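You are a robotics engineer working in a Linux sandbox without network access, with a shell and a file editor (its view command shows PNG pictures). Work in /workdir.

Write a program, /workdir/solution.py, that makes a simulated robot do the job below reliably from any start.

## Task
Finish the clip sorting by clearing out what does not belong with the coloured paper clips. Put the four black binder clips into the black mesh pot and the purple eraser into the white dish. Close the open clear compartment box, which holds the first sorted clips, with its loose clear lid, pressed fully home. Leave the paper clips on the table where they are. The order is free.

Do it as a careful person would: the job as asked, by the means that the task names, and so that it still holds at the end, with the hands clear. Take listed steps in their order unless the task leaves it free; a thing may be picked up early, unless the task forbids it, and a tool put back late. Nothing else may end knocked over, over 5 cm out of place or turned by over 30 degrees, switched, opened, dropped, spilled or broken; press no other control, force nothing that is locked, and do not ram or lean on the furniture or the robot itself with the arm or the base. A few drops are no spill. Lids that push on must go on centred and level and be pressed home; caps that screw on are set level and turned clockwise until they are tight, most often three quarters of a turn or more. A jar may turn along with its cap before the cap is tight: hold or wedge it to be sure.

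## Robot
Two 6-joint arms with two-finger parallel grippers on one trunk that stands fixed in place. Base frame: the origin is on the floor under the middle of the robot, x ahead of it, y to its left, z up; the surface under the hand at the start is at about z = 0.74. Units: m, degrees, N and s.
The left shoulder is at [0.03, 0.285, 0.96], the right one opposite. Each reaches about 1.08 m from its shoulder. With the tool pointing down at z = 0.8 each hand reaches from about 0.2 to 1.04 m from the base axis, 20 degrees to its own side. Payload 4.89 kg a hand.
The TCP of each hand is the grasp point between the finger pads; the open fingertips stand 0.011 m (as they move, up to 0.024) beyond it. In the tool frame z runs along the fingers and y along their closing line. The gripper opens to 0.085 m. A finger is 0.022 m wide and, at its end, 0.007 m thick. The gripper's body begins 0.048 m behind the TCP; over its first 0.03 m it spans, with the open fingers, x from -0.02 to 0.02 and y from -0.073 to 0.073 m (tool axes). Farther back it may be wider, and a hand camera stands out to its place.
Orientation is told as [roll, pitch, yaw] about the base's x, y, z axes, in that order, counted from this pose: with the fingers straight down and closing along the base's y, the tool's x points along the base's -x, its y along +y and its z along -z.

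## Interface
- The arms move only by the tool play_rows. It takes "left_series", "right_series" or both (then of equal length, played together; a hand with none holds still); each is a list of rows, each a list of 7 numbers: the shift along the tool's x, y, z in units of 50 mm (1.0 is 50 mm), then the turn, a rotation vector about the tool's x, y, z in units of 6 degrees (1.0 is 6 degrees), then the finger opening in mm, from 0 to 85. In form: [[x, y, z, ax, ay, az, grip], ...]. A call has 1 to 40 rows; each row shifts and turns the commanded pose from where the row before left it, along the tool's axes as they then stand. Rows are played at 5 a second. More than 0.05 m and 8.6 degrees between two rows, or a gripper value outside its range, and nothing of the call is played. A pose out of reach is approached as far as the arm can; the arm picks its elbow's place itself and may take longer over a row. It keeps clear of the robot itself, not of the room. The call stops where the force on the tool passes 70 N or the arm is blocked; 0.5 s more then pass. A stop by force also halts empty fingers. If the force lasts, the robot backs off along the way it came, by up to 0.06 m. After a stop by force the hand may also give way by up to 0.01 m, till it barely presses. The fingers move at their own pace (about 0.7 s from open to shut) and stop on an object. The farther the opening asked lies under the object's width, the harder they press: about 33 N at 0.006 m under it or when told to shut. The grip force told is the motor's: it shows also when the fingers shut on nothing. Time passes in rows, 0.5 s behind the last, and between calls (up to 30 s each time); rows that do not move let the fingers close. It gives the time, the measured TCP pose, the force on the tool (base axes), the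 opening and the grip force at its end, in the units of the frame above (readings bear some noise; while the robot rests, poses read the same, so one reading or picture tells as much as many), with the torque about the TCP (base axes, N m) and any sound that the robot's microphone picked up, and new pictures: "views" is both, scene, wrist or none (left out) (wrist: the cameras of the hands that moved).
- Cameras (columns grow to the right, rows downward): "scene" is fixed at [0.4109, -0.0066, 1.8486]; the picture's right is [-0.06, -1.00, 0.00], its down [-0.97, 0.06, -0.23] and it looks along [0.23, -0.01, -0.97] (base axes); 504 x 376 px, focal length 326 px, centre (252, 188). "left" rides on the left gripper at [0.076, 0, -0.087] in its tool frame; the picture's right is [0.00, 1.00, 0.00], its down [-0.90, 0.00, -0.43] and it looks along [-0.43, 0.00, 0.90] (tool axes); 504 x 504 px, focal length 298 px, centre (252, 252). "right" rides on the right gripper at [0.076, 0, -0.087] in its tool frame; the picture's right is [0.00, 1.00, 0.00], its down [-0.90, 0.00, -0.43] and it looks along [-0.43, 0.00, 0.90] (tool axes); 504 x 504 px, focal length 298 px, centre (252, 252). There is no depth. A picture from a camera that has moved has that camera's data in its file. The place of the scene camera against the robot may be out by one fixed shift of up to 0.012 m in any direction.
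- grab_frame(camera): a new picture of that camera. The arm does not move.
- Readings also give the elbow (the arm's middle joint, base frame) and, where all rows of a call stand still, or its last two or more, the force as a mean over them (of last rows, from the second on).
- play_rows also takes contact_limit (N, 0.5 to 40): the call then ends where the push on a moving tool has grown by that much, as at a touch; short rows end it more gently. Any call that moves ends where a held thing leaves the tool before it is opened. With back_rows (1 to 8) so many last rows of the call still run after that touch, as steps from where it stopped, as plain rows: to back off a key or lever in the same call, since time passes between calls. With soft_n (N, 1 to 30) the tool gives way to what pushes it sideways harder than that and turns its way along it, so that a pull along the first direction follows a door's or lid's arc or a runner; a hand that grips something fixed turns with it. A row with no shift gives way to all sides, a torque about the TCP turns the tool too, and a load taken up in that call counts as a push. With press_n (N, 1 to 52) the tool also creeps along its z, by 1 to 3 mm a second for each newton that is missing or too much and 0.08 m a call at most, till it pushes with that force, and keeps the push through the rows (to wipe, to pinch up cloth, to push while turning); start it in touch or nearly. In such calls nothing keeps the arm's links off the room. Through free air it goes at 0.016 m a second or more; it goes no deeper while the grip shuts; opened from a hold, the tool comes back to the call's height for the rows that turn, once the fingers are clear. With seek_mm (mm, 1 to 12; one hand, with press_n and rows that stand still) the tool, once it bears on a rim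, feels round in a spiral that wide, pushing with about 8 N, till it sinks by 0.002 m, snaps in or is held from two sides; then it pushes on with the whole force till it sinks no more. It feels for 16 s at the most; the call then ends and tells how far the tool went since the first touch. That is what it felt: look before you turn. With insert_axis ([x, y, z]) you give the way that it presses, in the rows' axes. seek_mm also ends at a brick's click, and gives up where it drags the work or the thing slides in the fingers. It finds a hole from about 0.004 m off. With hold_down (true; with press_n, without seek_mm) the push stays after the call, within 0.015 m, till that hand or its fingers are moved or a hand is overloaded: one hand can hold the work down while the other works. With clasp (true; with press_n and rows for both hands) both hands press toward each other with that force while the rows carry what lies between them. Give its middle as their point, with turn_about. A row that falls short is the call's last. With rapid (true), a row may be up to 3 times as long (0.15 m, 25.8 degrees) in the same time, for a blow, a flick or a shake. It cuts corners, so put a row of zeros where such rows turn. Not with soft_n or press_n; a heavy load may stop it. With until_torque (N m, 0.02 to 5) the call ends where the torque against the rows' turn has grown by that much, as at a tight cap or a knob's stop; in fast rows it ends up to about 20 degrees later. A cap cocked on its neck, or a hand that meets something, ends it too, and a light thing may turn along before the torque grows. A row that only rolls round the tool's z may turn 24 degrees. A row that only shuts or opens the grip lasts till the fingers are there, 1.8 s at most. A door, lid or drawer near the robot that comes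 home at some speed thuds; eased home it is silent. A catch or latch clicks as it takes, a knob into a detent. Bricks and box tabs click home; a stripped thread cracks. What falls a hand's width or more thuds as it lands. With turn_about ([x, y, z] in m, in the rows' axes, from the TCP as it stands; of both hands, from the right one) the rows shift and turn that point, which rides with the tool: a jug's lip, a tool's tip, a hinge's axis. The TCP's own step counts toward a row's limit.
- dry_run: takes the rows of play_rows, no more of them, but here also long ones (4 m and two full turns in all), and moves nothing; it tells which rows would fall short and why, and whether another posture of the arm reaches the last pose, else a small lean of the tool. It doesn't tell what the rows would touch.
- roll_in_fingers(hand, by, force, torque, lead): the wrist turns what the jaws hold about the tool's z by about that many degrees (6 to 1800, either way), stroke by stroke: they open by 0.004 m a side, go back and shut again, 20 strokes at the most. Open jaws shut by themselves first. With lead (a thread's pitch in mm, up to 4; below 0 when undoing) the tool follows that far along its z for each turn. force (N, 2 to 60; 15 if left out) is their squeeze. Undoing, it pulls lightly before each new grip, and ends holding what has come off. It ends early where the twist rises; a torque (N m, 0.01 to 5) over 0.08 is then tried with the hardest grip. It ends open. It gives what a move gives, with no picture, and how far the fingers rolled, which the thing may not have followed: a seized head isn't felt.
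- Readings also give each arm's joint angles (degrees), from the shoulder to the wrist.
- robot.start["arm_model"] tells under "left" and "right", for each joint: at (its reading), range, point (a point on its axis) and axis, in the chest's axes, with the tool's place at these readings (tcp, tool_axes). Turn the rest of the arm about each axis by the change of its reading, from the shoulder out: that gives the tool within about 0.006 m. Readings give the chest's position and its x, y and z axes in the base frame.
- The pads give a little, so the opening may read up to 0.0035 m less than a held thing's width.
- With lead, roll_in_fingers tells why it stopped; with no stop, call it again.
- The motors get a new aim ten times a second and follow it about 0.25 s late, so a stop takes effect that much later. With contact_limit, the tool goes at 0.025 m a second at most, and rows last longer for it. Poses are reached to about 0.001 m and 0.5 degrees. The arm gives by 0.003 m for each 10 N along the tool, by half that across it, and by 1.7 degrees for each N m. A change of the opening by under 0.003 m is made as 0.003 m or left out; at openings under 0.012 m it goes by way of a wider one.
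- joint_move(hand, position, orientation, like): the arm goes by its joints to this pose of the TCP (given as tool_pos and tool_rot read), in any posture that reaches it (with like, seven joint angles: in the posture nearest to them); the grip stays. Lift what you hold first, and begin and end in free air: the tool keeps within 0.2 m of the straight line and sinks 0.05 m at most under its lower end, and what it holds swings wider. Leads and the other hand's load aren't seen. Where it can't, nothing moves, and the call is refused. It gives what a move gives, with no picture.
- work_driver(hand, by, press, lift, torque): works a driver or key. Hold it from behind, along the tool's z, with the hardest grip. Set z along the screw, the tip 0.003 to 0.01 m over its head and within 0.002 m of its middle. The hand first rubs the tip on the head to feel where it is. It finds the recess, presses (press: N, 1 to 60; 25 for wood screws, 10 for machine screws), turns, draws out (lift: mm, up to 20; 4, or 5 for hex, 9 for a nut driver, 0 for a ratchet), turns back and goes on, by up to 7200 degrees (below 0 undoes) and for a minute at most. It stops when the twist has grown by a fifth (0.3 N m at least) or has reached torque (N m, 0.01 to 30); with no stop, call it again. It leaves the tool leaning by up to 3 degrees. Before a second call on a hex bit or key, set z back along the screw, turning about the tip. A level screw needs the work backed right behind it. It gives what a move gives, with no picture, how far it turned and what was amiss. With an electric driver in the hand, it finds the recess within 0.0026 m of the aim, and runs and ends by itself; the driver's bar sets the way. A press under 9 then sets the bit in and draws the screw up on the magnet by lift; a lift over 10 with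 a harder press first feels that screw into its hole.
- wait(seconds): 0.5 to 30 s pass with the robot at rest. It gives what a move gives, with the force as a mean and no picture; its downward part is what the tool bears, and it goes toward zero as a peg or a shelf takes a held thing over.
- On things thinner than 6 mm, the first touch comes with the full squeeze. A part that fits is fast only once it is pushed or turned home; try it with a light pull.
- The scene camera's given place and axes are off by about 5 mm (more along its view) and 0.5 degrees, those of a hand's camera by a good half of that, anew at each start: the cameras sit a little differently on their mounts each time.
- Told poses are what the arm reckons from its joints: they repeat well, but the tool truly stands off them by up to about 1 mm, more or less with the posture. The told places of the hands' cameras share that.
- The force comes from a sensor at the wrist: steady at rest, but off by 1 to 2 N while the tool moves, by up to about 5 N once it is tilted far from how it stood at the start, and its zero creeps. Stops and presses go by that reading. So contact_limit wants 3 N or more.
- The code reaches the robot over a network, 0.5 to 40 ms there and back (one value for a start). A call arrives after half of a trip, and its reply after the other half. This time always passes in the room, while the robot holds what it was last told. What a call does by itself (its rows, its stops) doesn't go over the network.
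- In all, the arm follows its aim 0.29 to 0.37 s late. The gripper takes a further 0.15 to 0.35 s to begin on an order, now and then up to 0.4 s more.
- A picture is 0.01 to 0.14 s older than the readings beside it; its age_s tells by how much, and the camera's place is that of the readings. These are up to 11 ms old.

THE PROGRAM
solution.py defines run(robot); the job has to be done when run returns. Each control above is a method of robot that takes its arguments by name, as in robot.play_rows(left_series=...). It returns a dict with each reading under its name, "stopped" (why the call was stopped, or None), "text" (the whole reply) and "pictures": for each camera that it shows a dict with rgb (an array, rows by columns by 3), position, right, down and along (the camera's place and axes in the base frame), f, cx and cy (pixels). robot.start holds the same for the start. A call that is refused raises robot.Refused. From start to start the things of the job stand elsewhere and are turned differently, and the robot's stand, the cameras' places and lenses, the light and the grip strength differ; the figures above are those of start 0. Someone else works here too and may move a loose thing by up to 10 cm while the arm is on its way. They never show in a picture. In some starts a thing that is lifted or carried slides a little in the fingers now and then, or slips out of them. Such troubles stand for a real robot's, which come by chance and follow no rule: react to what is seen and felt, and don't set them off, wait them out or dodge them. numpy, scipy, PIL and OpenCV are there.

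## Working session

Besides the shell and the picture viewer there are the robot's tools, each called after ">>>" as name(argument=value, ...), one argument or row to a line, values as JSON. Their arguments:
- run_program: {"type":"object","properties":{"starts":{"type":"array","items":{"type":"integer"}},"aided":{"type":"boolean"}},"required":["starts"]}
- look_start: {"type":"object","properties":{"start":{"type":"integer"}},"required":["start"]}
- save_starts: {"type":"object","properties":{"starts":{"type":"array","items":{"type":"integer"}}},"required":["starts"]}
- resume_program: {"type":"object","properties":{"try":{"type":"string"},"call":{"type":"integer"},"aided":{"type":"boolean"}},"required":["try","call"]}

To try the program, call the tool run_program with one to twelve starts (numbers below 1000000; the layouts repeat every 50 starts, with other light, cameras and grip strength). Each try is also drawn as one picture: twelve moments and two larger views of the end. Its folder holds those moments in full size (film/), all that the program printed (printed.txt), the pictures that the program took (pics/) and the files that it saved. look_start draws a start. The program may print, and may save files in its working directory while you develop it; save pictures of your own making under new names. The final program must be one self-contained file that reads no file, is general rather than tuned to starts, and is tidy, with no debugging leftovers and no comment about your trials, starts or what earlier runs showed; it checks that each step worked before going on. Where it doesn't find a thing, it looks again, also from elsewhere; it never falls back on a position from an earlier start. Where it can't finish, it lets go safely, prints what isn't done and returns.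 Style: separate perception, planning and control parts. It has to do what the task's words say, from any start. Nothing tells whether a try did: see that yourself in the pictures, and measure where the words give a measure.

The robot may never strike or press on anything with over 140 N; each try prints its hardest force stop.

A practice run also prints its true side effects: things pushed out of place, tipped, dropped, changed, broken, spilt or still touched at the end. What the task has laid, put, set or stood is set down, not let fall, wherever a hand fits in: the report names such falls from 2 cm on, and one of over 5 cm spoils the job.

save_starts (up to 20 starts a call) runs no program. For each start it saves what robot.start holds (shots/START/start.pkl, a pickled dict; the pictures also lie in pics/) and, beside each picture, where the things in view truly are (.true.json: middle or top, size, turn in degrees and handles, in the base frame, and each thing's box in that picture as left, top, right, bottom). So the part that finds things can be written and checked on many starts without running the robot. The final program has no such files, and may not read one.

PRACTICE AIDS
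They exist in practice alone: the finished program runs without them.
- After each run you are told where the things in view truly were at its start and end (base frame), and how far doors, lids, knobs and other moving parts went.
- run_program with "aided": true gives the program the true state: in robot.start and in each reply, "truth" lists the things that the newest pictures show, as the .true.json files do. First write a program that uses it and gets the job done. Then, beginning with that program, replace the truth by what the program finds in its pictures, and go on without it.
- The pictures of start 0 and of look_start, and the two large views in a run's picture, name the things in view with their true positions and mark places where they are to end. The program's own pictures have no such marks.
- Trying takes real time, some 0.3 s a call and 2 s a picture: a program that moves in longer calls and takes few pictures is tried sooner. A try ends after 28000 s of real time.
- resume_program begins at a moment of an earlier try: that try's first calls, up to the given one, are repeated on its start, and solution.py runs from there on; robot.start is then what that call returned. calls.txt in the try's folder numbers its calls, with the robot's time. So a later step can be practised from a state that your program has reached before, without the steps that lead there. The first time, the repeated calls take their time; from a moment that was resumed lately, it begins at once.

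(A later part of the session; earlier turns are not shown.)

```bash
cd /workdir; cat src/c3_table.py src/d_plan.py
```

```text
ROOM_CELL = 5 * CELL
TALLEST = 0.44                              # nothing on the table is taken to be taller
GRAIN_BLEED = 0.035                         # how far matching grain seems to go on past the foot of a tall thing


@dataclass
class TableMap:
    """What a survey tells of the table, on a grid of ROOM_CELL."""
    room: np.ndarray            # signed distance to where tall things may stand
    bare: np.ndarray            # distance to the nearest thing on the table, or to its edge

    @staticmethod
    def cells(points):
        """Grid coordinates of points, one array for each axis."""
        return np.moveaxis((points[..., :2] - MAP_CORNER) / ROOM_CELL, -1, 0)

    def bare_around(self, points):
        return ndimage.map_coordinates(self.bare, self.cells(points), order=1)

    def room_around(self, points):
        aside = ndimage.map_coordinates(self.room, self.cells(points), order=1, mode="nearest")
        return box_distance(aside, points[..., 2] - TABLE - TALLEST)


def map_table(surveys):
    """Maps the table from each camera's views.

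    Where two views agree on the grain, they see the table's top, and both lines of sight to it are free.
    So is the robot's own place in front of the table. Small gaps in between are taken for low things.
    """
    points = MAP_POINTS[::5, ::5]
    tops = np.full(points.shape[:2], np.inf)
    top_seen, plain, sightings = np.zeros((3, *tops.shape))
    shares = np.linspace(0, 1, 80)[:, None, None]
    for views in surveys:
        grains = [view.grain(1.0) for view in views]
        agreed = np.zeros((len(views), *tops.shape), bool)
        for i, j in combinations(range(len(views)), 2):
            if np.linalg.norm(views[i].camera.pose.pos - views[j].camera.pose.pos) > 0.1:
                agreed[[i, j]] |= ndimage.binary_opening(likeness(grains[i], grains[j], 7)[::5, ::5] > 0.5, iterations=2)
        for view, (_, seen), sure in zip(views, grains, agreed):
            rays = (points[sure] * (1 - shares) + view.camera.pose.pos * shares).reshape(-1, 3)
            np.minimum.at(tops, tuple(np.int32(TableMap.cells(rays).round())), rays[:, 2] - TABLE)
            marks = np.maximum.reduce([view.colourless, view.white, view.purple, view.light_lines])
            plain += (seen * (cv2.dilate(view.from_above(marks), disc(2)) < 0.6))[::5, ::5]
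            sightings += seen[::5, ::5]
            top_seen += sure
    top_seen = ndimage.binary_fill_holes(ndimage.binary_closing(top_seen > 0, iterations=2))
    bare = ndimage.distance_transform_edt(top_seen & (plain > 0.5 * sightings)) * ROOM_CELL
    front = np.median(top_seen.argmax(0)[top_seen.any(0)]) if top_seen.any() else 0
    tops[:int(front) + 6] = 0
    unknown = tops > 0.2
    tall = ndimage.binary_dilation(ndimage.binary_opening(unknown, disc(6)), iterations=6, mask=unknown)
    room = ndimage.distance_transform_edt(~tall) - ndimage.distance_transform_edt(tall)
    return TableMap(room * ROOM_CELL - GRAIN_BLEED, bare)


# ====================================================================== planning

ROLL_LIMIT = np.radians(171)
LOW_CLUTTER = 0.03              # height left free for things that are not tracked
RELAY_COST = 3.0                # what a second grasp is worth, against crowded or stretched poses
GRASP_SLACK = 0.016             # how much wider than a thing the fingers come down
POT_DIP = 0.024                 # how far the fingertips fit into the pot
HOVER = 0.045                   # height of the last look before a grasp or a release


class Arm:
    """Closed-form kinematics of one arm with its elbow up, measured from the robot's own model."""

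    def __init__(self, model, chest):
        point, axis = np.array(model["point"]) + chest, np.array(model["axis"])
        normal, hinge = axis[1], axis[5]
        centre = point[5] + hinge * (hinge @ (point[6] - point[5]))
        self.base = np.array([*point[0, :2], point[1, 2]])
        self.side = np.sign(self.base[1])
        self.upper = np.linalg.norm(np.cross(point[3] - point[1], normal))
        self.fore = np.linalg.norm(np.cross(point[4] - point[3], normal))
        self.offset = normal @ (centre - point[0])
        self.wrist = abs(hinge @ (centre - point[4]))
        self.tool = np.linalg.norm(model["tcp"] + chest - centre)

    def _wrist_axes(self, pos, axis):
        centre = pos - self.tool * axis
        x, y = (centre - self.base)[:, :2].T
        heading = np.arctan2(y, x) - np.arcsin(np.clip(self.offset / np.hypot(x, y), -1, 1))
        normal = yawed(heading)[:, :, 1]
        return centre, normal, unit(np.cross(axis, normal))

    def roll(self, pos, rot):
        """Angle of the last joint."""
        hinge = self._wrist_axes(pos, rot[:, :, 2])[2]
        return np.arctan2((hinge * rot[:, :, 1]).sum(1), -(hinge * rot[:, :, 0]).sum(1))

    def rotation(self, pos, axis, roll):
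        """The tool's axes, given its pointing direction and the angle of the last joint."""
        hinge = self._wrist_axes(pos, axis)[2]
        x = -np.cos(roll)[:, None] * hinge - np.sin(roll)[:, None] * np.cross(axis, hinge)
        return np.stack([x, np.cross(axis, x), axis], axis=2)

    def links(self, pos, rot):
        """The elbow's bend (0 where out of reach) and balls that cover forearm and wrist."""
        centre, normal, hinge = self._wrist_axes(pos, rot[:, :, 2])
        inner = centre - self.wrist * hinge
        outer = inner - self.offset * normal
        span = np.linalg.norm(outer - self.base, axis=1, keepdims=True)
        line = (outer - self.base) / span
        cosine = (span[:, 0] ** 2 - self.upper ** 2 - self.fore ** 2) / (2 * self.upper * self.fore)
        along = (span ** 2 + self.upper ** 2 - self.fore ** 2) / (2 * span)
        rise = np.sqrt(np.maximum(self.upper ** 2 - along ** 2, 0))
        elbow = self.base + along * line + rise * np.cross(line, normal)
        forearm = [elbow + share * (outer - elbow) for share in (0.25, 0.5, 0.75)]
        balls = np.stack(forearm + [outer + 0.01 * self.side * normal, inner, centre], axis=1)
        return np.arccos(np.clip(cosine, -1, 1)), np.dstack([balls, np.full(balls.shape[:2], 0.05)])


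@dataclass
class Space:
    """What is known of the room: the map of the table and the things on it."""
    table: TableMap
    things: list

    def without(self, *things):
        return Space(self.table, [thing for thing in self.things if thing not in things])

    def all(self, shape):
        return [thing for thing in self.things if thing.shape is shape]

    def one(self, shape):
        return next(iter(self.all(shape)), None)

    def gap(self, balls):
        """Least distance from each set of balls to the things."""
        posts = np.array([post for thing in self.things for post in thing.posts()])
        if not len(posts):
            return np.ones(len(balls))
        aside = np.linalg.norm(balls[..., None, :2] - posts[:, :2], axis=-1) - posts[:, 2]
        above = balls[..., None, 2] - posts[:, 3]
        return (box_distance(aside, above) - balls[..., None, 3]).min((-1, -2))


def carried(balls, pos, rot):
    """Balls given in the tool frame, at each of the poses."""
    centres = np.einsum("nij,kj->nki", rot, balls[:, :3]) + pos[:, None]
    return np.dstack([centres, np.broadcast_to(balls[:, 3], centres.shape[:2])])


def shortfall(value, wanted, scale):
    return (np.maximum(wanted - value, 0) / scale) ** 2


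def pose_cost(arm, space, pos, rot, fingers, finger_room=0.005):
    """How unwelcome each tool pose is: infinite where the arm cannot take it or would hit something.

    fingers are the balls that cover the fingers and their load; they want finger_room around them.
    """
    cost = np.full(len(pos), np.inf)
    bend, links = arm.links(pos, rot)
    some = (bend > np.radians(9)) & (abs(arm.roll(pos, rot)) < ROLL_LIMIT)
    if some.any():
        opening = 2 * (fingers[0, 1] - fingers[0, 3])
        rest = np.concatenate([carried(hand_balls(opening), pos[some], rot[some]), links[some]], axis=1)
        finger_gap, rest_gap = space.gap(carried(fingers, pos[some], rot[some])), space.gap(rest)
        height = (rest[..., 2] - rest[..., 3]).min(1) - TABLE
        room = (space.table.room_around(rest[..., :3]) - rest[..., 3]).min(1)
        total = (shortfall(bend[some], np.radians(30), np.radians(15))
                 + shortfall(finger_gap, finger_room, 0.6 * finger_room) + shortfall(rest_gap, 0.025, 0.01)
                 + shortfall(height, LOW_CLUTTER, 0.006) + shortfall(room, 0.045, 0.018))
        cost[some] = np.where((finger_gap > -0.002) & (rest_gap > 0.004) & (height > 0.015), total, np.inf)
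    return cost


def stay_cost(arm, space, pos, rot, opening, hover=HOVER):
    """The cost of coming down to each pose from the look above it."""
    return np.maximum(*(pose_cost(arm, space, pos + rise * UP, rot, finger_balls(opening)) for rise in (0, hover)))


def upright(yaw):
    """The tool pointing down; at yaw 0 the camera is on the robot's side."""
    return yawed(yaw) @ np.diag([-1.0, 1.0, -1.0])


def leaning(yaws, leans, tips=(0.0,)):
    """Tool axes for all mixes of yaw, lean about the closing line, and tipping of that line."""
    yaw, lean, tip = np.array(list(product(yaws, leans, tips))).T
    return upright(yaw) @ turn(np.outer(tip, [1, 0, 0])) @ turn(np.outer(lean, [0, 1, 0])), lean, tip


@dataclass
class Grasp:
    arm: Arm
    pose: Pose
    width: float
    cost: float
    load: Thing                 # the thing, with its pose in the tool frame

    @property
    def opening(self):
        return min(self.width + GRASP_SLACK, FULL_OPENING)

    @property
    def load_balls(self):
        return np.column_stack([self.load.points, np.zeros(len(self.load.points))])


def grasps(arm, space, thing, leans, tips, tip_gap):
    """All ways for an arm to pinch a thing, with the fingertips tip_gap above its underside."""
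    floor, top = thing.points[:, 2].min(), thing.points[:, 2].max()
    pad = cuboid(np.linspace(-0.01, 0.01, 9), [0], np.linspace(-0.03, 0, 16))
    found = []
    for grip in thing.shape.grips:
        point, axis = thing.pose.apply(grip.point), thing.pose.rot @ grip.axis
        if abs(axis[2]) > 0.3:
            continue
        yaw = np.arctan2(-axis[0], axis[1])
        rot, lean, tip = leaning([yaw, yaw + np.pi], leans, tips)
        balls = carried(finger_balls(grip.width), np.zeros((len(rot), 3)), rot)
        height = max(floor + tip_gap, point[2] - 0.008) - (balls[..., 2] - balls[..., 3]).min(1)
        pads = np.einsum("nij,kj->nki", rot, pad + [0, 0, tip_reach(grip.width)])
        touching = 1e-6 + (pads[..., 2] + height[:, None] < min(top, 2 * point[2] - floor))
        patch = (pads * touching[..., None]).sum(1) / touching.sum(1)[:, None]
        pos = np.column_stack([point[:2] - patch[:, :2], height])
        opening = min(grip.width + GRASP_SLACK, FULL_OPENING)
        cost = (stay_cost(arm, space.without(thing), pos, rot, opening) + grip.cost
                + (lean / np.radians(30)) ** 2 + (tip * grip.width / 0.003) ** 2)
        for i in np.flatnonzero(np.isfinite(cost)):
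            pose = Pose(pos[i], rot[i])
            found.append(Grasp(arm, pose, grip.width, cost[i], Thing(thing.shape, pose.inverse() @ thing.pose)))
    return found


def cheapest(pos, rot, cost):
    best = np.argmin(cost)
    return Pose(pos[best], rot[best]), cost[best]


ALL_YAWS = np.radians(np.arange(0, 360, 7.5))


def into_pot(space, grasp, rots=None):
    """The tool upright with the load in the pot's mouth, as deep as the fingers fit, and its cost."""
    outline = np.vstack([grasp.load_balls, finger_balls(grasp.width + 0.005)])
    shifts = cuboid(np.arange(-0.03, 0.03, 0.001), np.arange(-0.015, 0.015, 0.001), [0])
    spread = (np.linalg.norm(outline[:, :2] - shifts[:, None, :2], axis=2) + outline[:, 3]).max(1)
    rot = upright(ALL_YAWS) if rots is None else rots
    height = POT_HEIGHT - POT_DIP + tip_reach(grasp.width)
    pos = space.one(POT).pose.pos + height * UP - rot @ shifts[spread.argmin()]
    cost = stay_cost(grasp.arm, space.without(*space.things), pos, rot, grasp.width, hover=0.06)
    return cheapest(pos, rot, cost + shortfall(POT_INNER_RADIUS - spread.min(), 0.002, 0.002)
                    + roll_change(grasp, pos, rot))


def roll_change(grasp, pos, rot):
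    """A slight preference for turning the wrist little on the way."""
    before = grasp.arm.roll(grasp.pose.pos[None], grasp.pose.rot[None])
    return 0.05 * abs(grasp.arm.roll(pos, rot) - before)


def set_down(grasp, rot, xy, floor):
    """Tool places that put the middle of the load over xy with its lowest point on the floor."""
    points = np.einsum("nij,kj->nki", rot, grasp.load.points)
    middle = (points.min(1) + points.max(1)) / 2
    return np.column_stack([xy - middle[:, :2], floor - points[..., 2].min(1)])


def over_dish(dish, balls):
    """How far each set of balls has to rise to be clear of the dish."""
    out, radius = np.linalg.norm(balls[..., :2] - dish.xy, axis=2), balls[..., 3]
    rise = TABLE + np.interp(out + radius / 2, *DISH_PROFILE) + radius - balls[..., 2]
    return np.where(out - radius < DISH_RADIUS + 0.003, rise, -np.inf).max(1)


def into_dish(space, grasp, rots=None):
    """The tool's pose with the load about level and just short of resting in the dish, and its cost."""
    dish = space.one(DISH)
    rot = leaning(ALL_YAWS, np.radians(np.arange(-60, 21, 5)))[0] if rots is None else rots
    slope = np.arcsin(abs((rot @ grasp.load.pose.rot)[:, 2, 0]).clip(0, 1))
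    level = slope <= max(np.radians(25), slope.min())
    rot, slope = rot[level], slope[level]
    pos = set_down(grasp, rot, dish.xy, TABLE)
    pos += np.outer(over_dish(dish, carried(grasp.load_balls, pos, rot)), UP)
    hand = np.vstack([finger_balls(grasp.width + 0.006), hand_balls(grasp.width + 0.006)])
    fall = (over_dish(dish, carried(hand, pos, rot)) + 0.002).clip(0)
    pos += np.outer(fall, UP)
    return cheapest(pos, rot, stay_cost(grasp.arm, space.without(dish), pos, rot, grasp.width) + (fall / 0.007) ** 2
                    + (slope / np.radians(12)) ** 2 + roll_change(grasp, pos, rot))


def onto_box(space, grasp, rots=None):
    """The tool's pose with the lid home on the box, turned as little as need be, and its cost."""
    box = space.one(BOX)
    homes = [box.pose @ Pose(LID_HOME * UP, yawed(yaw)) @ grasp.load.pose.inverse() for yaw in (0, np.pi)]
    pos, rot = np.array([home.pos for home in homes]), np.array([home.rot for home in homes])
    before = grasp.pose.rot if rots is None else rots[0]
    turning = [2 * angle_between(before, home.rot) for home in homes]
    return cheapest(pos, rot, stay_cost(grasp.arm, space.without(box), pos, rot, grasp.opening) + turning)


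def onto_table(space, grasp, spot):
    """The tool's pose with the load lying at a spot, best pointing ahead, and its cost."""
    rot = yawed(ALL_YAWS) @ grasp.pose.rot
    pos = set_down(grasp, rot, spot, TABLE)
    across = abs((rot @ grasp.load.pose.rot)[:, 1, 0])
    return cheapest(pos, rot, stay_cost(grasp.arm, space, pos, rot, grasp.opening) + roll_change(grasp, pos, rot)
                    + 0.5 * across)


def free_spot(arms, space, near):
    """A bare place on the table that all the arms reach with ease, as close to a point as may be."""
    pos = MAP_POINTS[::10, ::10].reshape(-1, 3) + 0.025 * UP
    bare = space.table.bare_around(pos)
    pos, bare = pos[bare > 0.03], bare[bare > 0.03]
    if not len(pos):
        return None
    bare = np.minimum(bare, space.gap(np.column_stack([pos - 0.025 * UP, 0 * bare])[:, None]))
    cost = shortfall(bare, 0.07, 0.012) + 4 * np.linalg.norm(pos[:, :2] - near, axis=1)
    for arm in arms:
        cost += stay_cost(arm, space, pos, upright(np.zeros(len(pos))), FULL_OPENING)
    return pos[cost.argmin(), :2] if np.isfinite(cost.min()) else None


@dataclass
class Plan:
    grasp: Grasp = None
    cost: float = np.inf
    relay_spot: np.ndarray = None       # where the thing is set down for a new grasp, if it has to be


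def best_plan(options, deliver):
    best = Plan()
    for grasp in sorted(options, key=lambda grasp: grasp.cost):
        if grasp.cost >= best.cost:
            break
        best = min(best, Plan(grasp, grasp.cost + deliver(grasp)[1]), key=lambda plan: plan.cost)
    return best


def plan_transfer(arms, space, thing, deliver, may_relay=True):
    """The best way to take a thing to its goal: with one grasp, or with two by way of a free spot."""
    if thing.shape is LID:
        leans, tips, tip_gap, may_relay = [0.0], [0.0], 0.001, False
    else:
        leans, tips, tip_gap = np.radians(np.arange(-45, 46, 5)), np.radians([-10, 0, 10]), 0.003
    options = [grasp for arm in arms for grasp in grasps(arm, space, thing, leans, tips, tip_gap)]
    space = space.without(thing)
    direct = best_plan(options, lambda grasp: deliver(space, grasp))
    spot = free_spot(arms, space, thing.xy) if may_relay and direct.cost > RELAY_COST else None
    if spot is None:
        return direct
    first = best_plan(options, lambda grasp: onto_table(space, grasp, spot))
    if first.cost + RELAY_COST >= direct.cost:
        return direct
    laid = Thing(thing.shape, onto_table(space, first.grasp, spot)[0] @ first.grasp.load.pose)
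    total = first.cost + RELAY_COST + plan_transfer(arms, space, laid, deliver, may_relay=False).cost
    return Plan(first.grasp, total, spot) if total < direct.cost else direct


def between(arm, start, goal, shares):
    """Places and axes on the way between two poses. The wrist rolls the way that stays within its range."""
    pos, rot = np.array([start.pos, goal.pos]), np.array([start.rot, goal.rot])
    mix = np.column_stack([1 - shares, shares])
    return mix @ pos, arm.rotation(mix @ pos, unit(mix @ rot[:, :, 2]), mix @ arm.roll(pos, rot))


def path_cost(arm, space, keys, fingers, loaded):
    """Short paths are preferred, well clear of the pot; loads are carried low, over bare table."""
    shares = np.linspace(0.1, 1, 10)
    pos, rot = map(np.concatenate, zip(*(between(arm, a, b, shares) for a, b in zip(keys, keys[1:]))))
    crowding = pose_cost(arm, space, pos, rot, fingers, finger_room=0.018).clip(0, 1000)
    rate = np.full(len(pos), 3.0)
    for pot in space.all(POT):
        rate += 20 * (np.linalg.norm(pos[:, :2] - pot.xy, axis=1) < 0.2) * (pos[:, 2] < TABLE + POT_HEIGHT + 0.035)
    if loaded:
        rate += 20 * shortfall(space.table.bare_around(pos), 0.04, 0.04) + 15 * (pos[:, 2] - TABLE)
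    steps = np.diff(pos, axis=0, prepend=keys[0].pos[None]) * [1, 1, 0.3]
    return crowding.max() + crowding.mean() + rate @ np.linalg.norm(steps, axis=1)


def plan_path(arm, space, start, goal, opening, grasp=None):
    """Poses that lead to a goal: straight, or by two points between which the wrist turns."""
    fingers = np.vstack([finger_balls(opening)] + ([grasp.load_balls] if grasp else []))
    line = (goal.pos - start.pos) * [1, 1, 0]
    aside = np.cross(UP, line) / (np.linalg.norm(line) + 0.01)
    inward = unit((arm.base * [1, 0, 0] - start.pos - line / 2) * [1, 1, 0])
    detours = [k * aside for k in (0, -0.08, 0.08, -0.16, 0.16)] + [0.1 * inward, 0.2 * inward]
    ends = np.array([start.pos, goal.pos])
    rots = np.array([start.rot, goal.rot])
    rolls = arm.roll(ends, rots)
    paths = [[start, goal]]
    profiles = [(shares, (height, height)) for shares in ((0, 1), (0.3, 0.7)) for height in (0, 0.1, 0.15, 0.24, 0.34)]
    profiles += [((share, share + 0.12), (0, goal.pos[2] - TABLE)) for share in (0.3, 0.5)]
    for (shares, heights), detour in product(profiles, detours):
        vias = start.pos + np.outer(shares, line) + detour
        vias[:, 2] = np.maximum(TABLE + np.array(heights), ends[:, 2].min())
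        paths.append([start, *map(Pose, vias, arm.rotation(vias, rots[:, :, 2], rolls)), goal])
    return min(paths, key=lambda keys: path_cost(arm, space, keys, fingers, grasp is not None))[1:]


def timed(arm, start, goal, longest_shift, widest_turn):
    """Poses, one for each row, that ease from start to goal."""
    rot = between(arm, start, goal, np.linspace(0, 1, 13))[1]
    swing = 12 * max(angle_between(a, b) for a, b in zip(rot, rot[1:]))
    count = int(np.ceil(1.5 * max(np.linalg.norm(goal.pos - start.pos) / longest_shift, swing / widest_turn, 1e-3)))
    time = np.arange(1, count + 1) / count
    return [Pose(*pose) for pose in zip(*between(arm, start, goal, time ** 2 * (3 - 2 * time)))]


def overview(x, y, height, yaw=0.0, lean=0.0):
    return Pose(np.array([x, y, TABLE + height]), upright(np.radians(yaw)) @ turn([0, np.radians(lean), 0]))


def survey_poses(side, round_):
    """Poses from which one hand sees its half of the table from all sides; they differ from round to round."""
    ahead, inward = [(0, 0), (0.03, 0.06), (-0.04, 0.03)][round_ % 3]
    return [overview(0.40, 0.36 * side, 0.48), overview(0.56, 0.32 * side, 0.48)] + [
        overview(x + ahead, (y - inward) * side, height, yaw * side, lean)
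        for x, y, height, yaw, lean in [(0.62, 0.13, 0.34, 0, 0), (0.79, 0.11, 0.34, 0, 0), (0.84, 0.11, 0.34, 0, -15),
                                        (0.72, 0.11, 0.36, 90, 0), (0.54, 0.14, 0.24, -80, 0), (0.43, 0.16, 0.34, 0, 0)]]


def parked(side):
    return overview(0.34, 0.42 * side, 0.46)
```

```bash
cd /workdir; cat src/e_control.py src/f_job.py
```

```text
# ======================================================================= control

ROW_TIME, ROW_SHIFT, ROW_TURN, MOST_ROWS = 0.2, 0.05, np.radians(6), 40
FREE_SPEED, CARRY_SPEED, NEAR_SPEED = 0.22, 0.14, 0.06
TURN_SPEED = np.radians(38)


class Setback(Exception):
    """A step did not work out; the job has to look again and try anew."""


class Hand:
    """One arm with its gripper and its camera."""

    def __init__(self, robot, name):
        self.robot, self.name = robot, name
        self.arm = Arm(robot.start["arm_model"][name], np.array(robot.start["chest position"]))
        self.reading = robot.start
        self.aim = self.pose                # the commanded pose, from which rows go on
        self.opening = FULL_OPENING         # as asked
        self.grasp = None                   # while it holds something
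        self.mount_error = np.zeros(6)
        self.snaps = 0                      # how many were heard while this hand worked

    def read(self, quantity):
        return np.array(self.reading[f"{self.name}_{quantity}"], float)

    @property
    def pose(self):
        rot = Rotation.from_euler("xyz", self.read("tool_rot"), degrees=True).as_matrix()
        return Pose(self.read("tool_pos"), rot @ upright(0.0))

    @property
    def width(self):
        return float(self.read("gripper_width"))

    @property
    def load(self):
        """The held thing where it is now."""
        return Thing(self.grasp.load.shape, self.pose @ self.grasp.load.pose)

    def miss(self, goal):
        return np.linalg.norm(self.pose.pos - goal.pos) + 0.05 * angle_between(self.pose.rot, goal.rot)

    def _call(self, control, **arguments):
        try:
            return control(**arguments)
        except self.robot.Refused as refusal:
            raise Setback(f"the robot refused a call: {refusal}") from refusal

    def look(self):
        picture = self._call(self.robot.grab_frame, camera=self.name)["pictures"][self.name]
        return View(picture, self.pose, self.width).corrected(self.mount_error)

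    def _play(self, steps, **options):
        """Plays steps given in the tool's own frame, and tells whether they all ran."""
        rows = [[*(step.pos / ROW_SHIFT).tolist(), *(Rotation.from_matrix(step.rot).as_rotvec() / ROW_TURN).tolist(),
                 1000 * float(self.opening)] for step in steps]
        for first in range(0, len(rows), MOST_ROWS):
            series = {f"{self.name}_series": rows[first:first + MOST_ROWS]}
            self.reading = self._call(self.robot.play_rows, **series, **options)
            self.aim = reduce(Pose.__matmul__, steps[first:first + MOST_ROWS], self.aim)
            if self.reading["stopped"] or "press_n" in options or self.miss(self.aim) > 0.003:
                self.aim = self.pose
            self.snaps += sum(line.startswith("heard") and "snap" in line for line in self.reading["text"].splitlines())
            if self.grasp and self.width < self.grasp.width - 0.005:
                raise Setback(f"the {self.grasp.load.shape.name} slipped from the fingers")
            if self.reading["stopped"]:
                return False
        return True

    def _steps(self, goals, speed):
        poses = [self.aim]
        for goal in goals:
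            poses += timed(self.arm, poses[-1], goal, speed * ROW_TIME, TURN_SPEED * ROW_TIME)
        return [before.inverse() @ after for before, after in zip(poses, poses[1:])]

    def move(self, *goals, speed=NEAR_SPEED, tolerance=0.002):
        """Goes through the poses and makes sure that it has come to the last."""
        for _ in range(3):
            if not self._play(self._steps(goals, speed)):
                raise Setback(f"the {self.name} arm was stopped: {self.reading['stopped']}")
            if not tolerance < self.miss(goals[-1]) < 0.03:
                break
            self.aim, goals, speed = self.pose, goals[-1:], NEAR_SPEED
        if self.miss(goals[-1]) > tolerance + 0.004:
            raise Setback(f"the {self.name} arm fell short of its pose")

    def rise(self, height, speed=NEAR_SPEED):
        self.move(self.pose.raised(height), speed=speed, tolerance=0.006)

    def feel(self, goal, force=4.0, speed=0.025):
        """Creeps toward a pose, and tells whether it touched something on the way."""
        return not self._play(self._steps([goal], speed), contact_limit=force)

    def press(self, force):
        """Pushes along the fingers."""
        self._play([STILL] * 6, press_n=force)

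    def set_opening(self, opening):
        self.opening = np.clip(opening, 0, FULL_OPENING)
        self._play([STILL] * 2)

    def close_on(self, grasp):
        """Shuts the fingers, and tells whether they stopped at the width of the thing."""
        self.set_opening(grasp.width - 0.009)
        if abs(self.width - grasp.width) < 0.0035:
            self.grasp = grasp
        return self.grasp is not None

    def let_go(self, spread):
        self.grasp = None
        self.set_opening(self.width + spread)


# =========================================================================== job

MOST_STEPS, MOST_SETBACKS, MOST_SEARCHES = 36, 6, 3
SURE_SCORE = 0.76                       # a fit that is believed wherever it lies
ABOVE_ALL = TABLE + POT_HEIGHT + 0.06   # from here the hand can go sideways whatever has happened


class Job:
    """Looks, takes the next step that is open, and looks again after every setback."""

    def __init__(self, robot):
        self.hands = [Hand(robot, "left"), Hand(robot, "right")]
        self.space = None
        self.surveys = 0
        self.lookalikes = None          # what resembles a clip but is none
        self.lid_home = self.eraser_in_dish = False
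        self.clips_out = CLIP_COUNT     # how many are not yet in the pot
        self.setbacks = {LID: 0, CLIP: 0, ERASER: 0}

    # ------------------------------------------------------------------ looking

    def survey(self):
        """Both hands look the table over, and all that is known of it is worked out anew."""
        self.surveys += 1
        surveys = []
        for hand in self.hands:
            self.use(hand)
            first, *others = survey_poses(hand.arm.side, self.surveys - 1)
            self.withdraw(hand, first)
            views = [hand.look()]
            for pose in others:
                hand.move(pose, speed=FREE_SPEED, tolerance=0.01)
                views.append(hand.look())
            if not hand.mount_error.any():
                hand.mount_error = mount_error(views[2:])
            surveys.append([view.corrected(hand.mount_error) for view in views])
        self.space = Space(map_table(surveys), [])
        self.take_stock([view for views in surveys for view in views])

    def take_stock(self, views):
        things = self.space.things
        for shape, count in ((POT, 4), (DISH, 4), (BOX, 8)):
            things += self.candidates(shape, views, count)[:1]
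        self.eraser_in_dish = any(eraser_lies_in(dish, views) for dish in self.space.all(DISH))
        if not self.eraser_in_dish:
            things += self.candidates(ERASER, views, 4)[:1]
        if not self.lid_home:
            things += self.candidates(LID, views, 12)[:1]
        opaque = [thing for thing in things if thing.shape in (POT, DISH, ERASER)]
        clips = self.candidates(CLIP, [view.without(*opaque) for view in views], 14)
        if self.lookalikes is None:
            self.lookalikes = clips[CLIP_COUNT:]
        clips = [clip for clip in clips
                 if not any(clip.distance(other) < 0.02 and clip.score < other.score + 0.15 for other in self.lookalikes)]
        self.clips_out = min(max(self.clips_out, sum(clip.score > SURE_SCORE for clip in clips)), CLIP_COUNT)
        things += clips[:self.clips_out]

    def candidates(self, shape, views, count):
        """Things of a shape, best first. A fit counts for less far from the other things or in unseen corners."""
        found = search(shape, views, count)
        middle = np.mean([thing.xy for thing in self.space.things] or [(0.7, 0.0)], axis=0)
        for thing in found:
            thing.score -= max(np.linalg.norm(thing.xy - middle) - 0.55, 0)
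            if self.space.table.room_around(thing.pose.pos[None]) < 0.02:
                thing.score -= 0.15
        return sorted((thing for thing in found if thing.score > shape.least_score), key=lambda thing: -thing.score)

    def look(self, hand):
        """Takes a picture, and from it how the load sits in the fingers."""
        view = hand.look()
        if hand.grasp:
            behind = self.space.all(BOX) if hand.grasp.load.shape is LID else []
            load = find_in_hand(hand.grasp.load, view.without(*behind))
            if load.score > 0.35:
                hand.grasp.load = load
        return view

    def sighting(self, hand, thing):
        """The thing as a new picture shows it, or None."""
        view = self.look(hand)
        others = [other for other in self.space.without(thing).things if other.shape in (CLIP, ERASER, POT)]
        return find_again(thing, [view], others + ([hand.load] if hand.grasp else []))

    def confirm(self, hand, thing):
        """Looks at a thing from close by, and from higher up if need be. Tells whether it is where it was."""
        seen = self.sighting(hand, thing)
        if seen is None:
            self.travel(hand, hand.pose.raised(0.15), tolerance=0.05)
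            seen = self.sighting(hand, thing)
        if seen is None:
            raise Setback(f"the {thing.shape.name} is not where it was")
        stayed = np.linalg.norm(seen.points - thing.points, axis=1).max() < 0.008
        thing.pose = seen.pose
        return stayed

    # ------------------------------------------------------------------- moving

    def use(self, hand):
        """Gets the other arm out of the way."""
        for other in self.hands:
            if other is not hand:
                self.withdraw(other, parked(other.arm.side))

    def withdraw(self, hand, goal):
        """Takes an empty hand to a pose high over the table."""
        if np.linalg.norm(hand.pose.pos - goal.pos) < 0.02:
            return
        hand.opening = FULL_OPENING
        if self.space:
            self.travel(hand, goal, tolerance=0.01)
        else:
            hand.move(hand.pose.raised(goal.pos[2] - hand.pose.pos[2]), goal, speed=FREE_SPEED, tolerance=0.01)

    def travel(self, hand, goal, tolerance=0.003):
        path = plan_path(hand.arm, self.space, hand.pose, goal, max(hand.opening, hand.width), hand.grasp)
        hand.move(*path, speed=CARRY_SPEED if hand.grasp else FREE_SPEED, tolerance=tolerance)

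    def pick(self, thing, deliver):
        """Takes a thing off the table. Returns the hand, and the spot where it has to be handed over, if any."""
        for _ in range(4):
            plan = plan_transfer([hand.arm for hand in self.hands], self.space, thing, deliver)
            if plan.grasp is None:
                raise Setback(f"the {thing.shape.name} cannot be reached")
            grasp = plan.grasp
            hand = next(hand for hand in self.hands if hand.arm is grasp.arm)
            self.use(hand)
            hand.opening = FULL_OPENING
            self.travel(hand, grasp.pose.raised(HOVER))
            if self.confirm(hand, thing):
                break
        else:
            raise Setback(f"the {thing.shape.name} does not stay in one place")
        grasp.pose = thing.pose @ grasp.load.pose.inverse()
        hand.opening = grasp.opening
        hand.move(grasp.pose.raised(0.026))
        self.descend(hand, grasp)
        grasp.pose = hand.pose
        grasp.load.pose = grasp.pose.inverse() @ thing.pose
        if not hand.close_on(grasp):
            raise Setback(f"the fingers missed the {thing.shape.name}")
        self.space.things.remove(thing)
        hand.rise(HOVER)
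        self.look(hand)
        return hand, plan.relay_spot

    def descend(self, hand, grasp):
        """Brings the open fingers down beside a thing. For the flat lid, the table is felt for."""
        growth = tip_reach(grasp.width) - tip_reach(grasp.opening)
        flat = grasp.load.shape is LID and grasp.pose.apply(grasp.load.points)[:, 2].min() < TABLE + 0.002
        touched = hand.feel(grasp.pose.raised(-growth - 0.004) if flat else grasp.pose, speed=0.015)
        if touched and hand.pose.pos[2] > grasp.pose.pos[2] + (0.001 if flat else 0.003):
            raise Setback(f"a finger met something beside the {grasp.load.shape.name}")
        if touched:
            hand.move(hand.pose.raised(growth + 0.0012))

    def bring(self, hand, target, deliver, hover):
        """Carries the load over its target until a look shows both as planned. Returns the pose to go down to."""
        for _ in range(5):
            goal, cost = deliver(self.space, hand.grasp)
            if not np.isfinite(cost):
                raise Setback(f"the {target.shape.name} cannot be reached")
            self.travel(hand, goal.raised(hover))
            if self.confirm(hand, target):
                return deliver(self.space, hand.grasp, goal.rot[None])[0]
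        raise Setback(f"the {target.shape.name} does not stay in one place")

    def lay_down(self, hand, spot=None):
        """Sets the load down on the table: at a spot, or else right under the hand."""
        if spot is not None:
            goal, cost = onto_table(self.space, hand.grasp, spot)
            if np.isfinite(cost):
                self.travel(hand, goal.raised(HOVER))
        hand.feel(hand.pose.raised(TABLE - 0.004 - hand.load.points[:, 2].min()))
        shape, pose = hand.load.shape, hand.load.pose
        hand.let_go(GRASP_SLACK - 0.004)
        hand.rise(HOVER)
        rest = np.argmax([abs(pose.rot[2] @ rest[2]) for rest in shape.rests])
        yaw = np.arctan2(*(pose.rot @ shape.rests[rest][0])[1::-1])
        self.space.things.append(Thing(shape, shape.lying(pose.pos[:2], yaw, rest)))

    # -------------------------------------------------------------------- steps

    def close_box(self, lid):
        box = self.space.one(BOX)
        hand, _ = self.pick(lid, onto_box)
        for force in (22, 26, 30, 34):
            goal = self.bring(hand, box, onto_box, 0.028)
            hand.move(goal.raised(0.012))
            snaps = hand.snaps
            hand.feel(goal.raised(-0.003), speed=0.01)
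            hand.press(force)
            if hand.snaps > snaps:
                break
            hand.rise(0.028)
        else:
            raise Setback("the lid does not snap on")
        self.lid_home = True
        hand.let_go(GRASP_SLACK)
        hand.rise(HOVER)

    def clip_into_pot(self, clip):
        pot = self.space.one(POT)
        hand, spot = self.pick(clip, into_pot)
        if spot is not None:
            return self.lay_down(hand, spot)
        for _ in range(3):
            hover = POT_DIP + 0.02 + max(hand.grasp.load.points[:, 2].max() - tip_reach(hand.grasp.width), 0)
            goal = self.bring(hand, pot, into_pot, hover)
            hand.move(goal.raised(hover))
            hand.feel(goal, force=3)
            seen = self.sighting(hand, pot)
            if hand.pose.pos[2] < goal.pos[2] + 0.008 and seen and seen.distance(pot) < 0.012:
                break
            hand.rise(hover)
        else:
            raise Setback("the binder clip does not go into the pot's mouth")
        hand.let_go(0.005)
        self.clips_out -= 1
        hand.move(goal.raised(hover), tolerance=0.004)

    def eraser_into_dish(self, eraser):
        dish = self.space.one(DISH)
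        hand, spot = self.pick(eraser, into_dish)
        if spot is not None:
            return self.lay_down(hand, spot)
        goal = self.bring(hand, dish, into_dish, 0.035)
        hand.move(goal.raised(0.018))
        hand.feel(goal, force=3, speed=0.015)
        hand.let_go(0.006)
        hand.rise(0.035)
        hand.set_opening(FULL_OPENING)
        self.eraser_in_dish = eraser_lies_in(dish, [hand.look()])
        if not self.eraser_in_dish:
            raise Setback("the eraser is not seen in the dish")

    # ----------------------------------------------------------------- the whole

    def next_step(self):
        """The next thing to move and the step that does it. The lid goes first, so nothing can fall into the box."""
        for shape, target, step in ((LID, BOX, self.close_box), (CLIP, POT, self.clip_into_pot),
                                    (ERASER, DISH, self.eraser_into_dish)):
            if self.space.all(shape) and self.space.all(target) and self.setbacks[shape] < MOST_SETBACKS:
                return min(self.space.all(shape), key=self.space.one(target).distance), step
        return None, None

    def work(self):
        """Takes steps for as long as the last survey shows any, and tells whether there was one."""
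        for count in range(MOST_STEPS):
            thing, step = self.next_step()
            if step is None:
                return count > 0
            try:
                step(thing)
            except Setback:
                self.setbacks[thing.shape] += 1
                raise
        return True

    def recover(self, hand):
        """Frees a hand after a setback: what it still holds is set down, and it goes straight up."""
        if hand.grasp and hand.width < hand.grasp.width - 0.005:
            over_pot = any(hand.load.distance(pot) < POT_INNER_RADIUS for pot in self.space.all(POT))
            self.clips_out -= over_pot and hand.load.shape is CLIP
            hand.grasp = None
        if hand.grasp:
            with suppress(Setback):
                hand.rise(HOVER)
                self.lay_down(hand, free_spot([hand.arm], self.space, hand.pose.pos[:2]))
        with suppress(Setback):
            if hand.grasp:
                self.lay_down(hand)
        hand.grasp = None
        with suppress(Setback):
            if hand.pose.pos[2] < ABOVE_ALL:
                hand.let_go(0.005)
                hand.rise(ABOVE_ALL - hand.pose.pos[2])

    def left_to_do(self):
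        return [text for text, undone in (("the box is not closed", not self.lid_home),
                                          (f"binder clips not known to be in the pot: {self.clips_out}", self.clips_out),
                                          ("the eraser is not in the dish", not self.eraser_in_dish)) if undone]

    def run(self):
        """Surveys and works in turn, until a survey shows the job done or several show nothing more to try."""
        fruitless = 0
        while self.surveys < MOST_STEPS // 2 and fruitless < (MOST_SEARCHES if self.left_to_do() else 1):
            try:
                self.survey()
                fruitless = 0 if self.work() else fruitless + 1
            except Setback as setback:
                print(f"Looking again, since {setback}.")
                fruitless = 0
                for hand in self.hands:
                    self.recover(hand)
        for hand in self.hands:
            with suppress(Setback):
                self.withdraw(hand, parked(hand.arm.side))
        print("Not done: " + "; ".join(self.left_to_do()) + "." if self.left_to_do() else "The job is done.")


def run(robot):
    Job(robot).run()
```

```bash
cd /workdir; cat dev/x_lid.py dev/trace.py
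```

```text
class _End(Exception): pass
def _cb(self,lid):
    box=self.space.one(BOX);hand,_=self.pick(lid,onto_box);rng=np.random.default_rng(1)
    for k in range(12):
        goal=self.bring(hand,box,onto_box,0.028);seat=goal@hand.grasp.load.pose
        sg=np.array([(1,1),(-1,-1),(1,-1),(-1,1)][k%4]);err=np.append(rng.uniform(-1,1,2)/1000,0);dy=np.radians(rng.uniform(-0.7,0.7))
        seat=seat@Pose(err,yawed(dy))
        corner=np.array([*(sg*[BOX_LENGTH/2,BOX_WIDTH/2]),0.0048])
        def P(s,d,h):
            rot=turn(s*np.radians([-5.5*sg[1],3*sg[0],0]))
            return seat@Pose(corner-rot@corner+[*(sg*d),h],rot)@hand.grasp.load.pose.inverse()
        hand.move(P(1,.0025,.008));t1=hand.feel(P(1,.0025,-.003),force=3,speed=0.005)
        h=hand.pose.pos[2]-P(1,.0025,0).pos[2];up=h+0.0014
        hand.move(P(1,.0025,up),P(1,-.0015,up),speed=0.006)
        if k<6: t2=hand.feel(P(0,-.0045,up),force=4,speed=0.003)
        else: t2=hand.feel(P(0,-.003,up),force=4,speed=0.0015)
        h2=hand.pose.pos[2]-goal.pos[2]
        t3=hand.feel(hand.pose.raised(-0.005),force=3,speed=0.005)
        _L('X',k,sg,(err*1000).round(1),round(np.degrees(dy),1),'corner',t1,round(h*1000,1),'level',t2,round(h2*1000,1),'seat',t3,round((hand.pose.pos[2]-goal.pos[2])*1000,1),'box',box.pose.pos.round(4)[:2],'load',(hand.grasp.load.pose.pos*1000).round(1),np.degrees(hand.grasp.load.pose.rot[2,:2]).round(1))
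        hand.rise(0.028)
    raise _End
Job.close_box=_cb
_run2=run
def run(robot):
    try:_run2(robot)
    except _End: pass


# ---- development trace (not part of the final program)
import time as _time, pickle as _pickle, warnings as _w
_w.filterwarnings('ignore','Gimbal')
_log=open('log.txt','w') if False else None
def _L(*a):
    global _log
    if _log is None: _log=open('log.txt','w')
    print(*a,file=_log,flush=True)
def _P(p): return f"{p.pos.round(4).tolist()} {Rotation.from_matrix(p.rot).as_euler('ZYX',degrees=True).round(1).tolist()}"
def _T(t): return 'None' if t is None else f"{t.shape.name} {t.score:.2f} {_P(t.pose)}"
class _Spy:
    def __init__(s,robot): s.r=robot;s.start=robot.start;s.Refused=robot.Refused;s.n=0
    def play_rows(s,**k):
        r=s.r.play_rows(**k);s.n+=1;n='left' if 'left_series' in k else 'right'
        ex=[l for l in r['text'].split('\n') if 'heard' in l]
        _L(f"  #{s.n} t{r['time_s']} {n[0]} rows{len(k[n+'_series'])} { {a:b for a,b in k.items() if 'series' not in a} or ''} {r[n+'_tool_pos']} {r[n+'_tool_rot']} w{r[n+'_gripper_width']} F{r[n+'_contact_force']} M{r[n+'_moment']} {(r['stopped'] or '')[:90]} {ex or ''}")
        return r
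    def grab_frame(s,**k):
        r=s.r.grab_frame(**k);s.n+=1;_L(f"  #{s.n} pic {k['camera']}")
        for t in r.get('truth',[]):
            if t['name'] in('binder clip','eraser','box lid','compartment box','pen pot','weighing dish') and _near(t,r['pictures'][k['camera']]): _L('      truth',t['name'],t['centre'],t.get('yaw'),t.get('tilt'))
        return r
def _near(t,p): return np.linalg.norm(np.array(t['centre'])-p['position'])<0.24
def _wrap(name,show):
    f=globals()[name]
    def g(*a,**k):
        t=_time.process_time();r=f(*a,**k);_L(name,show(r,*a),'%.1fs'%(_time.process_time()-t));return r
    globals()[name]=g
_wrap('mount_error',lambda r,*a:r.round(4).tolist())
_wrap('find_again',lambda r,t,*a:_T(r)+(' moved %s'%((r.pose.pos-t.pose.pos)*1000).round(1) if r else ''))
_wrap('find_in_hand',lambda r,l,v:_T(Thing(r.shape,v.tool@r.pose,r.score))+' slid %s %s'%(((r.pose.pos-l.pose.pos)*1000).round(1),np.degrees(Rotation.from_matrix(r.pose.rot@l.pose.rot.T).as_rotvec()).round(1)))
_wrap('plan_transfer',lambda r,arms,sp,t,*a:_T(t)+' -> '+('None' if r.grasp is None else f"side {r.grasp.arm.side} w{r.grasp.width} c{r.grasp.cost:.1f}/{r.cost:.1f} axis{r.grasp.pose.rot[:,2].round(2)} relay {r.relay_spot}"))
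_wrap('eraser_lies_in',lambda r,*a:r)
_wrap('search',lambda r,sh,*a:sh.name+' '+str([(t.xy.round(2).tolist(),round(float(t.score),2)) for t in r]))
_wrap('plan_path',lambda r,*a:[p.pos.round(2).tolist() for p in r])
_ts=Job.take_stock
def _ts2(s,v):
    t=_time.process_time();_ts(s,v);_L('STOCK %.0fs'%(_time.process_time()-t),*['\n    '+_T(t) for t in s.space.things],'\n    alike',[(t.xy.round(2).tolist(),round(float(t.score),2)) for t in s.lookalikes],'in dish',s.eraser_in_dish,'out',s.clips_out)
    _pickle.dump((s.space.table.room.astype(np.float16),s.space.table.bare.astype(np.float16)),open(f'map{s.surveys}.pkl','wb'))
    if s.surveys==1:_pickle.dump((s.space.table.room.astype(np.float16),s.space.table.bare,[h.mount_error for h in s.hands]),open('map.pkl','wb'))
Job.take_stock=_ts2
_rec=Job.recover
def _rec2(s,h):
    import sys
    if h is s.hands[0]: _L('SETBACK',sys.exc_info()[1])
    _rec(s,h)
Job.recover=_rec2
_run=run
def run(robot): _run(_Spy(robot))
```

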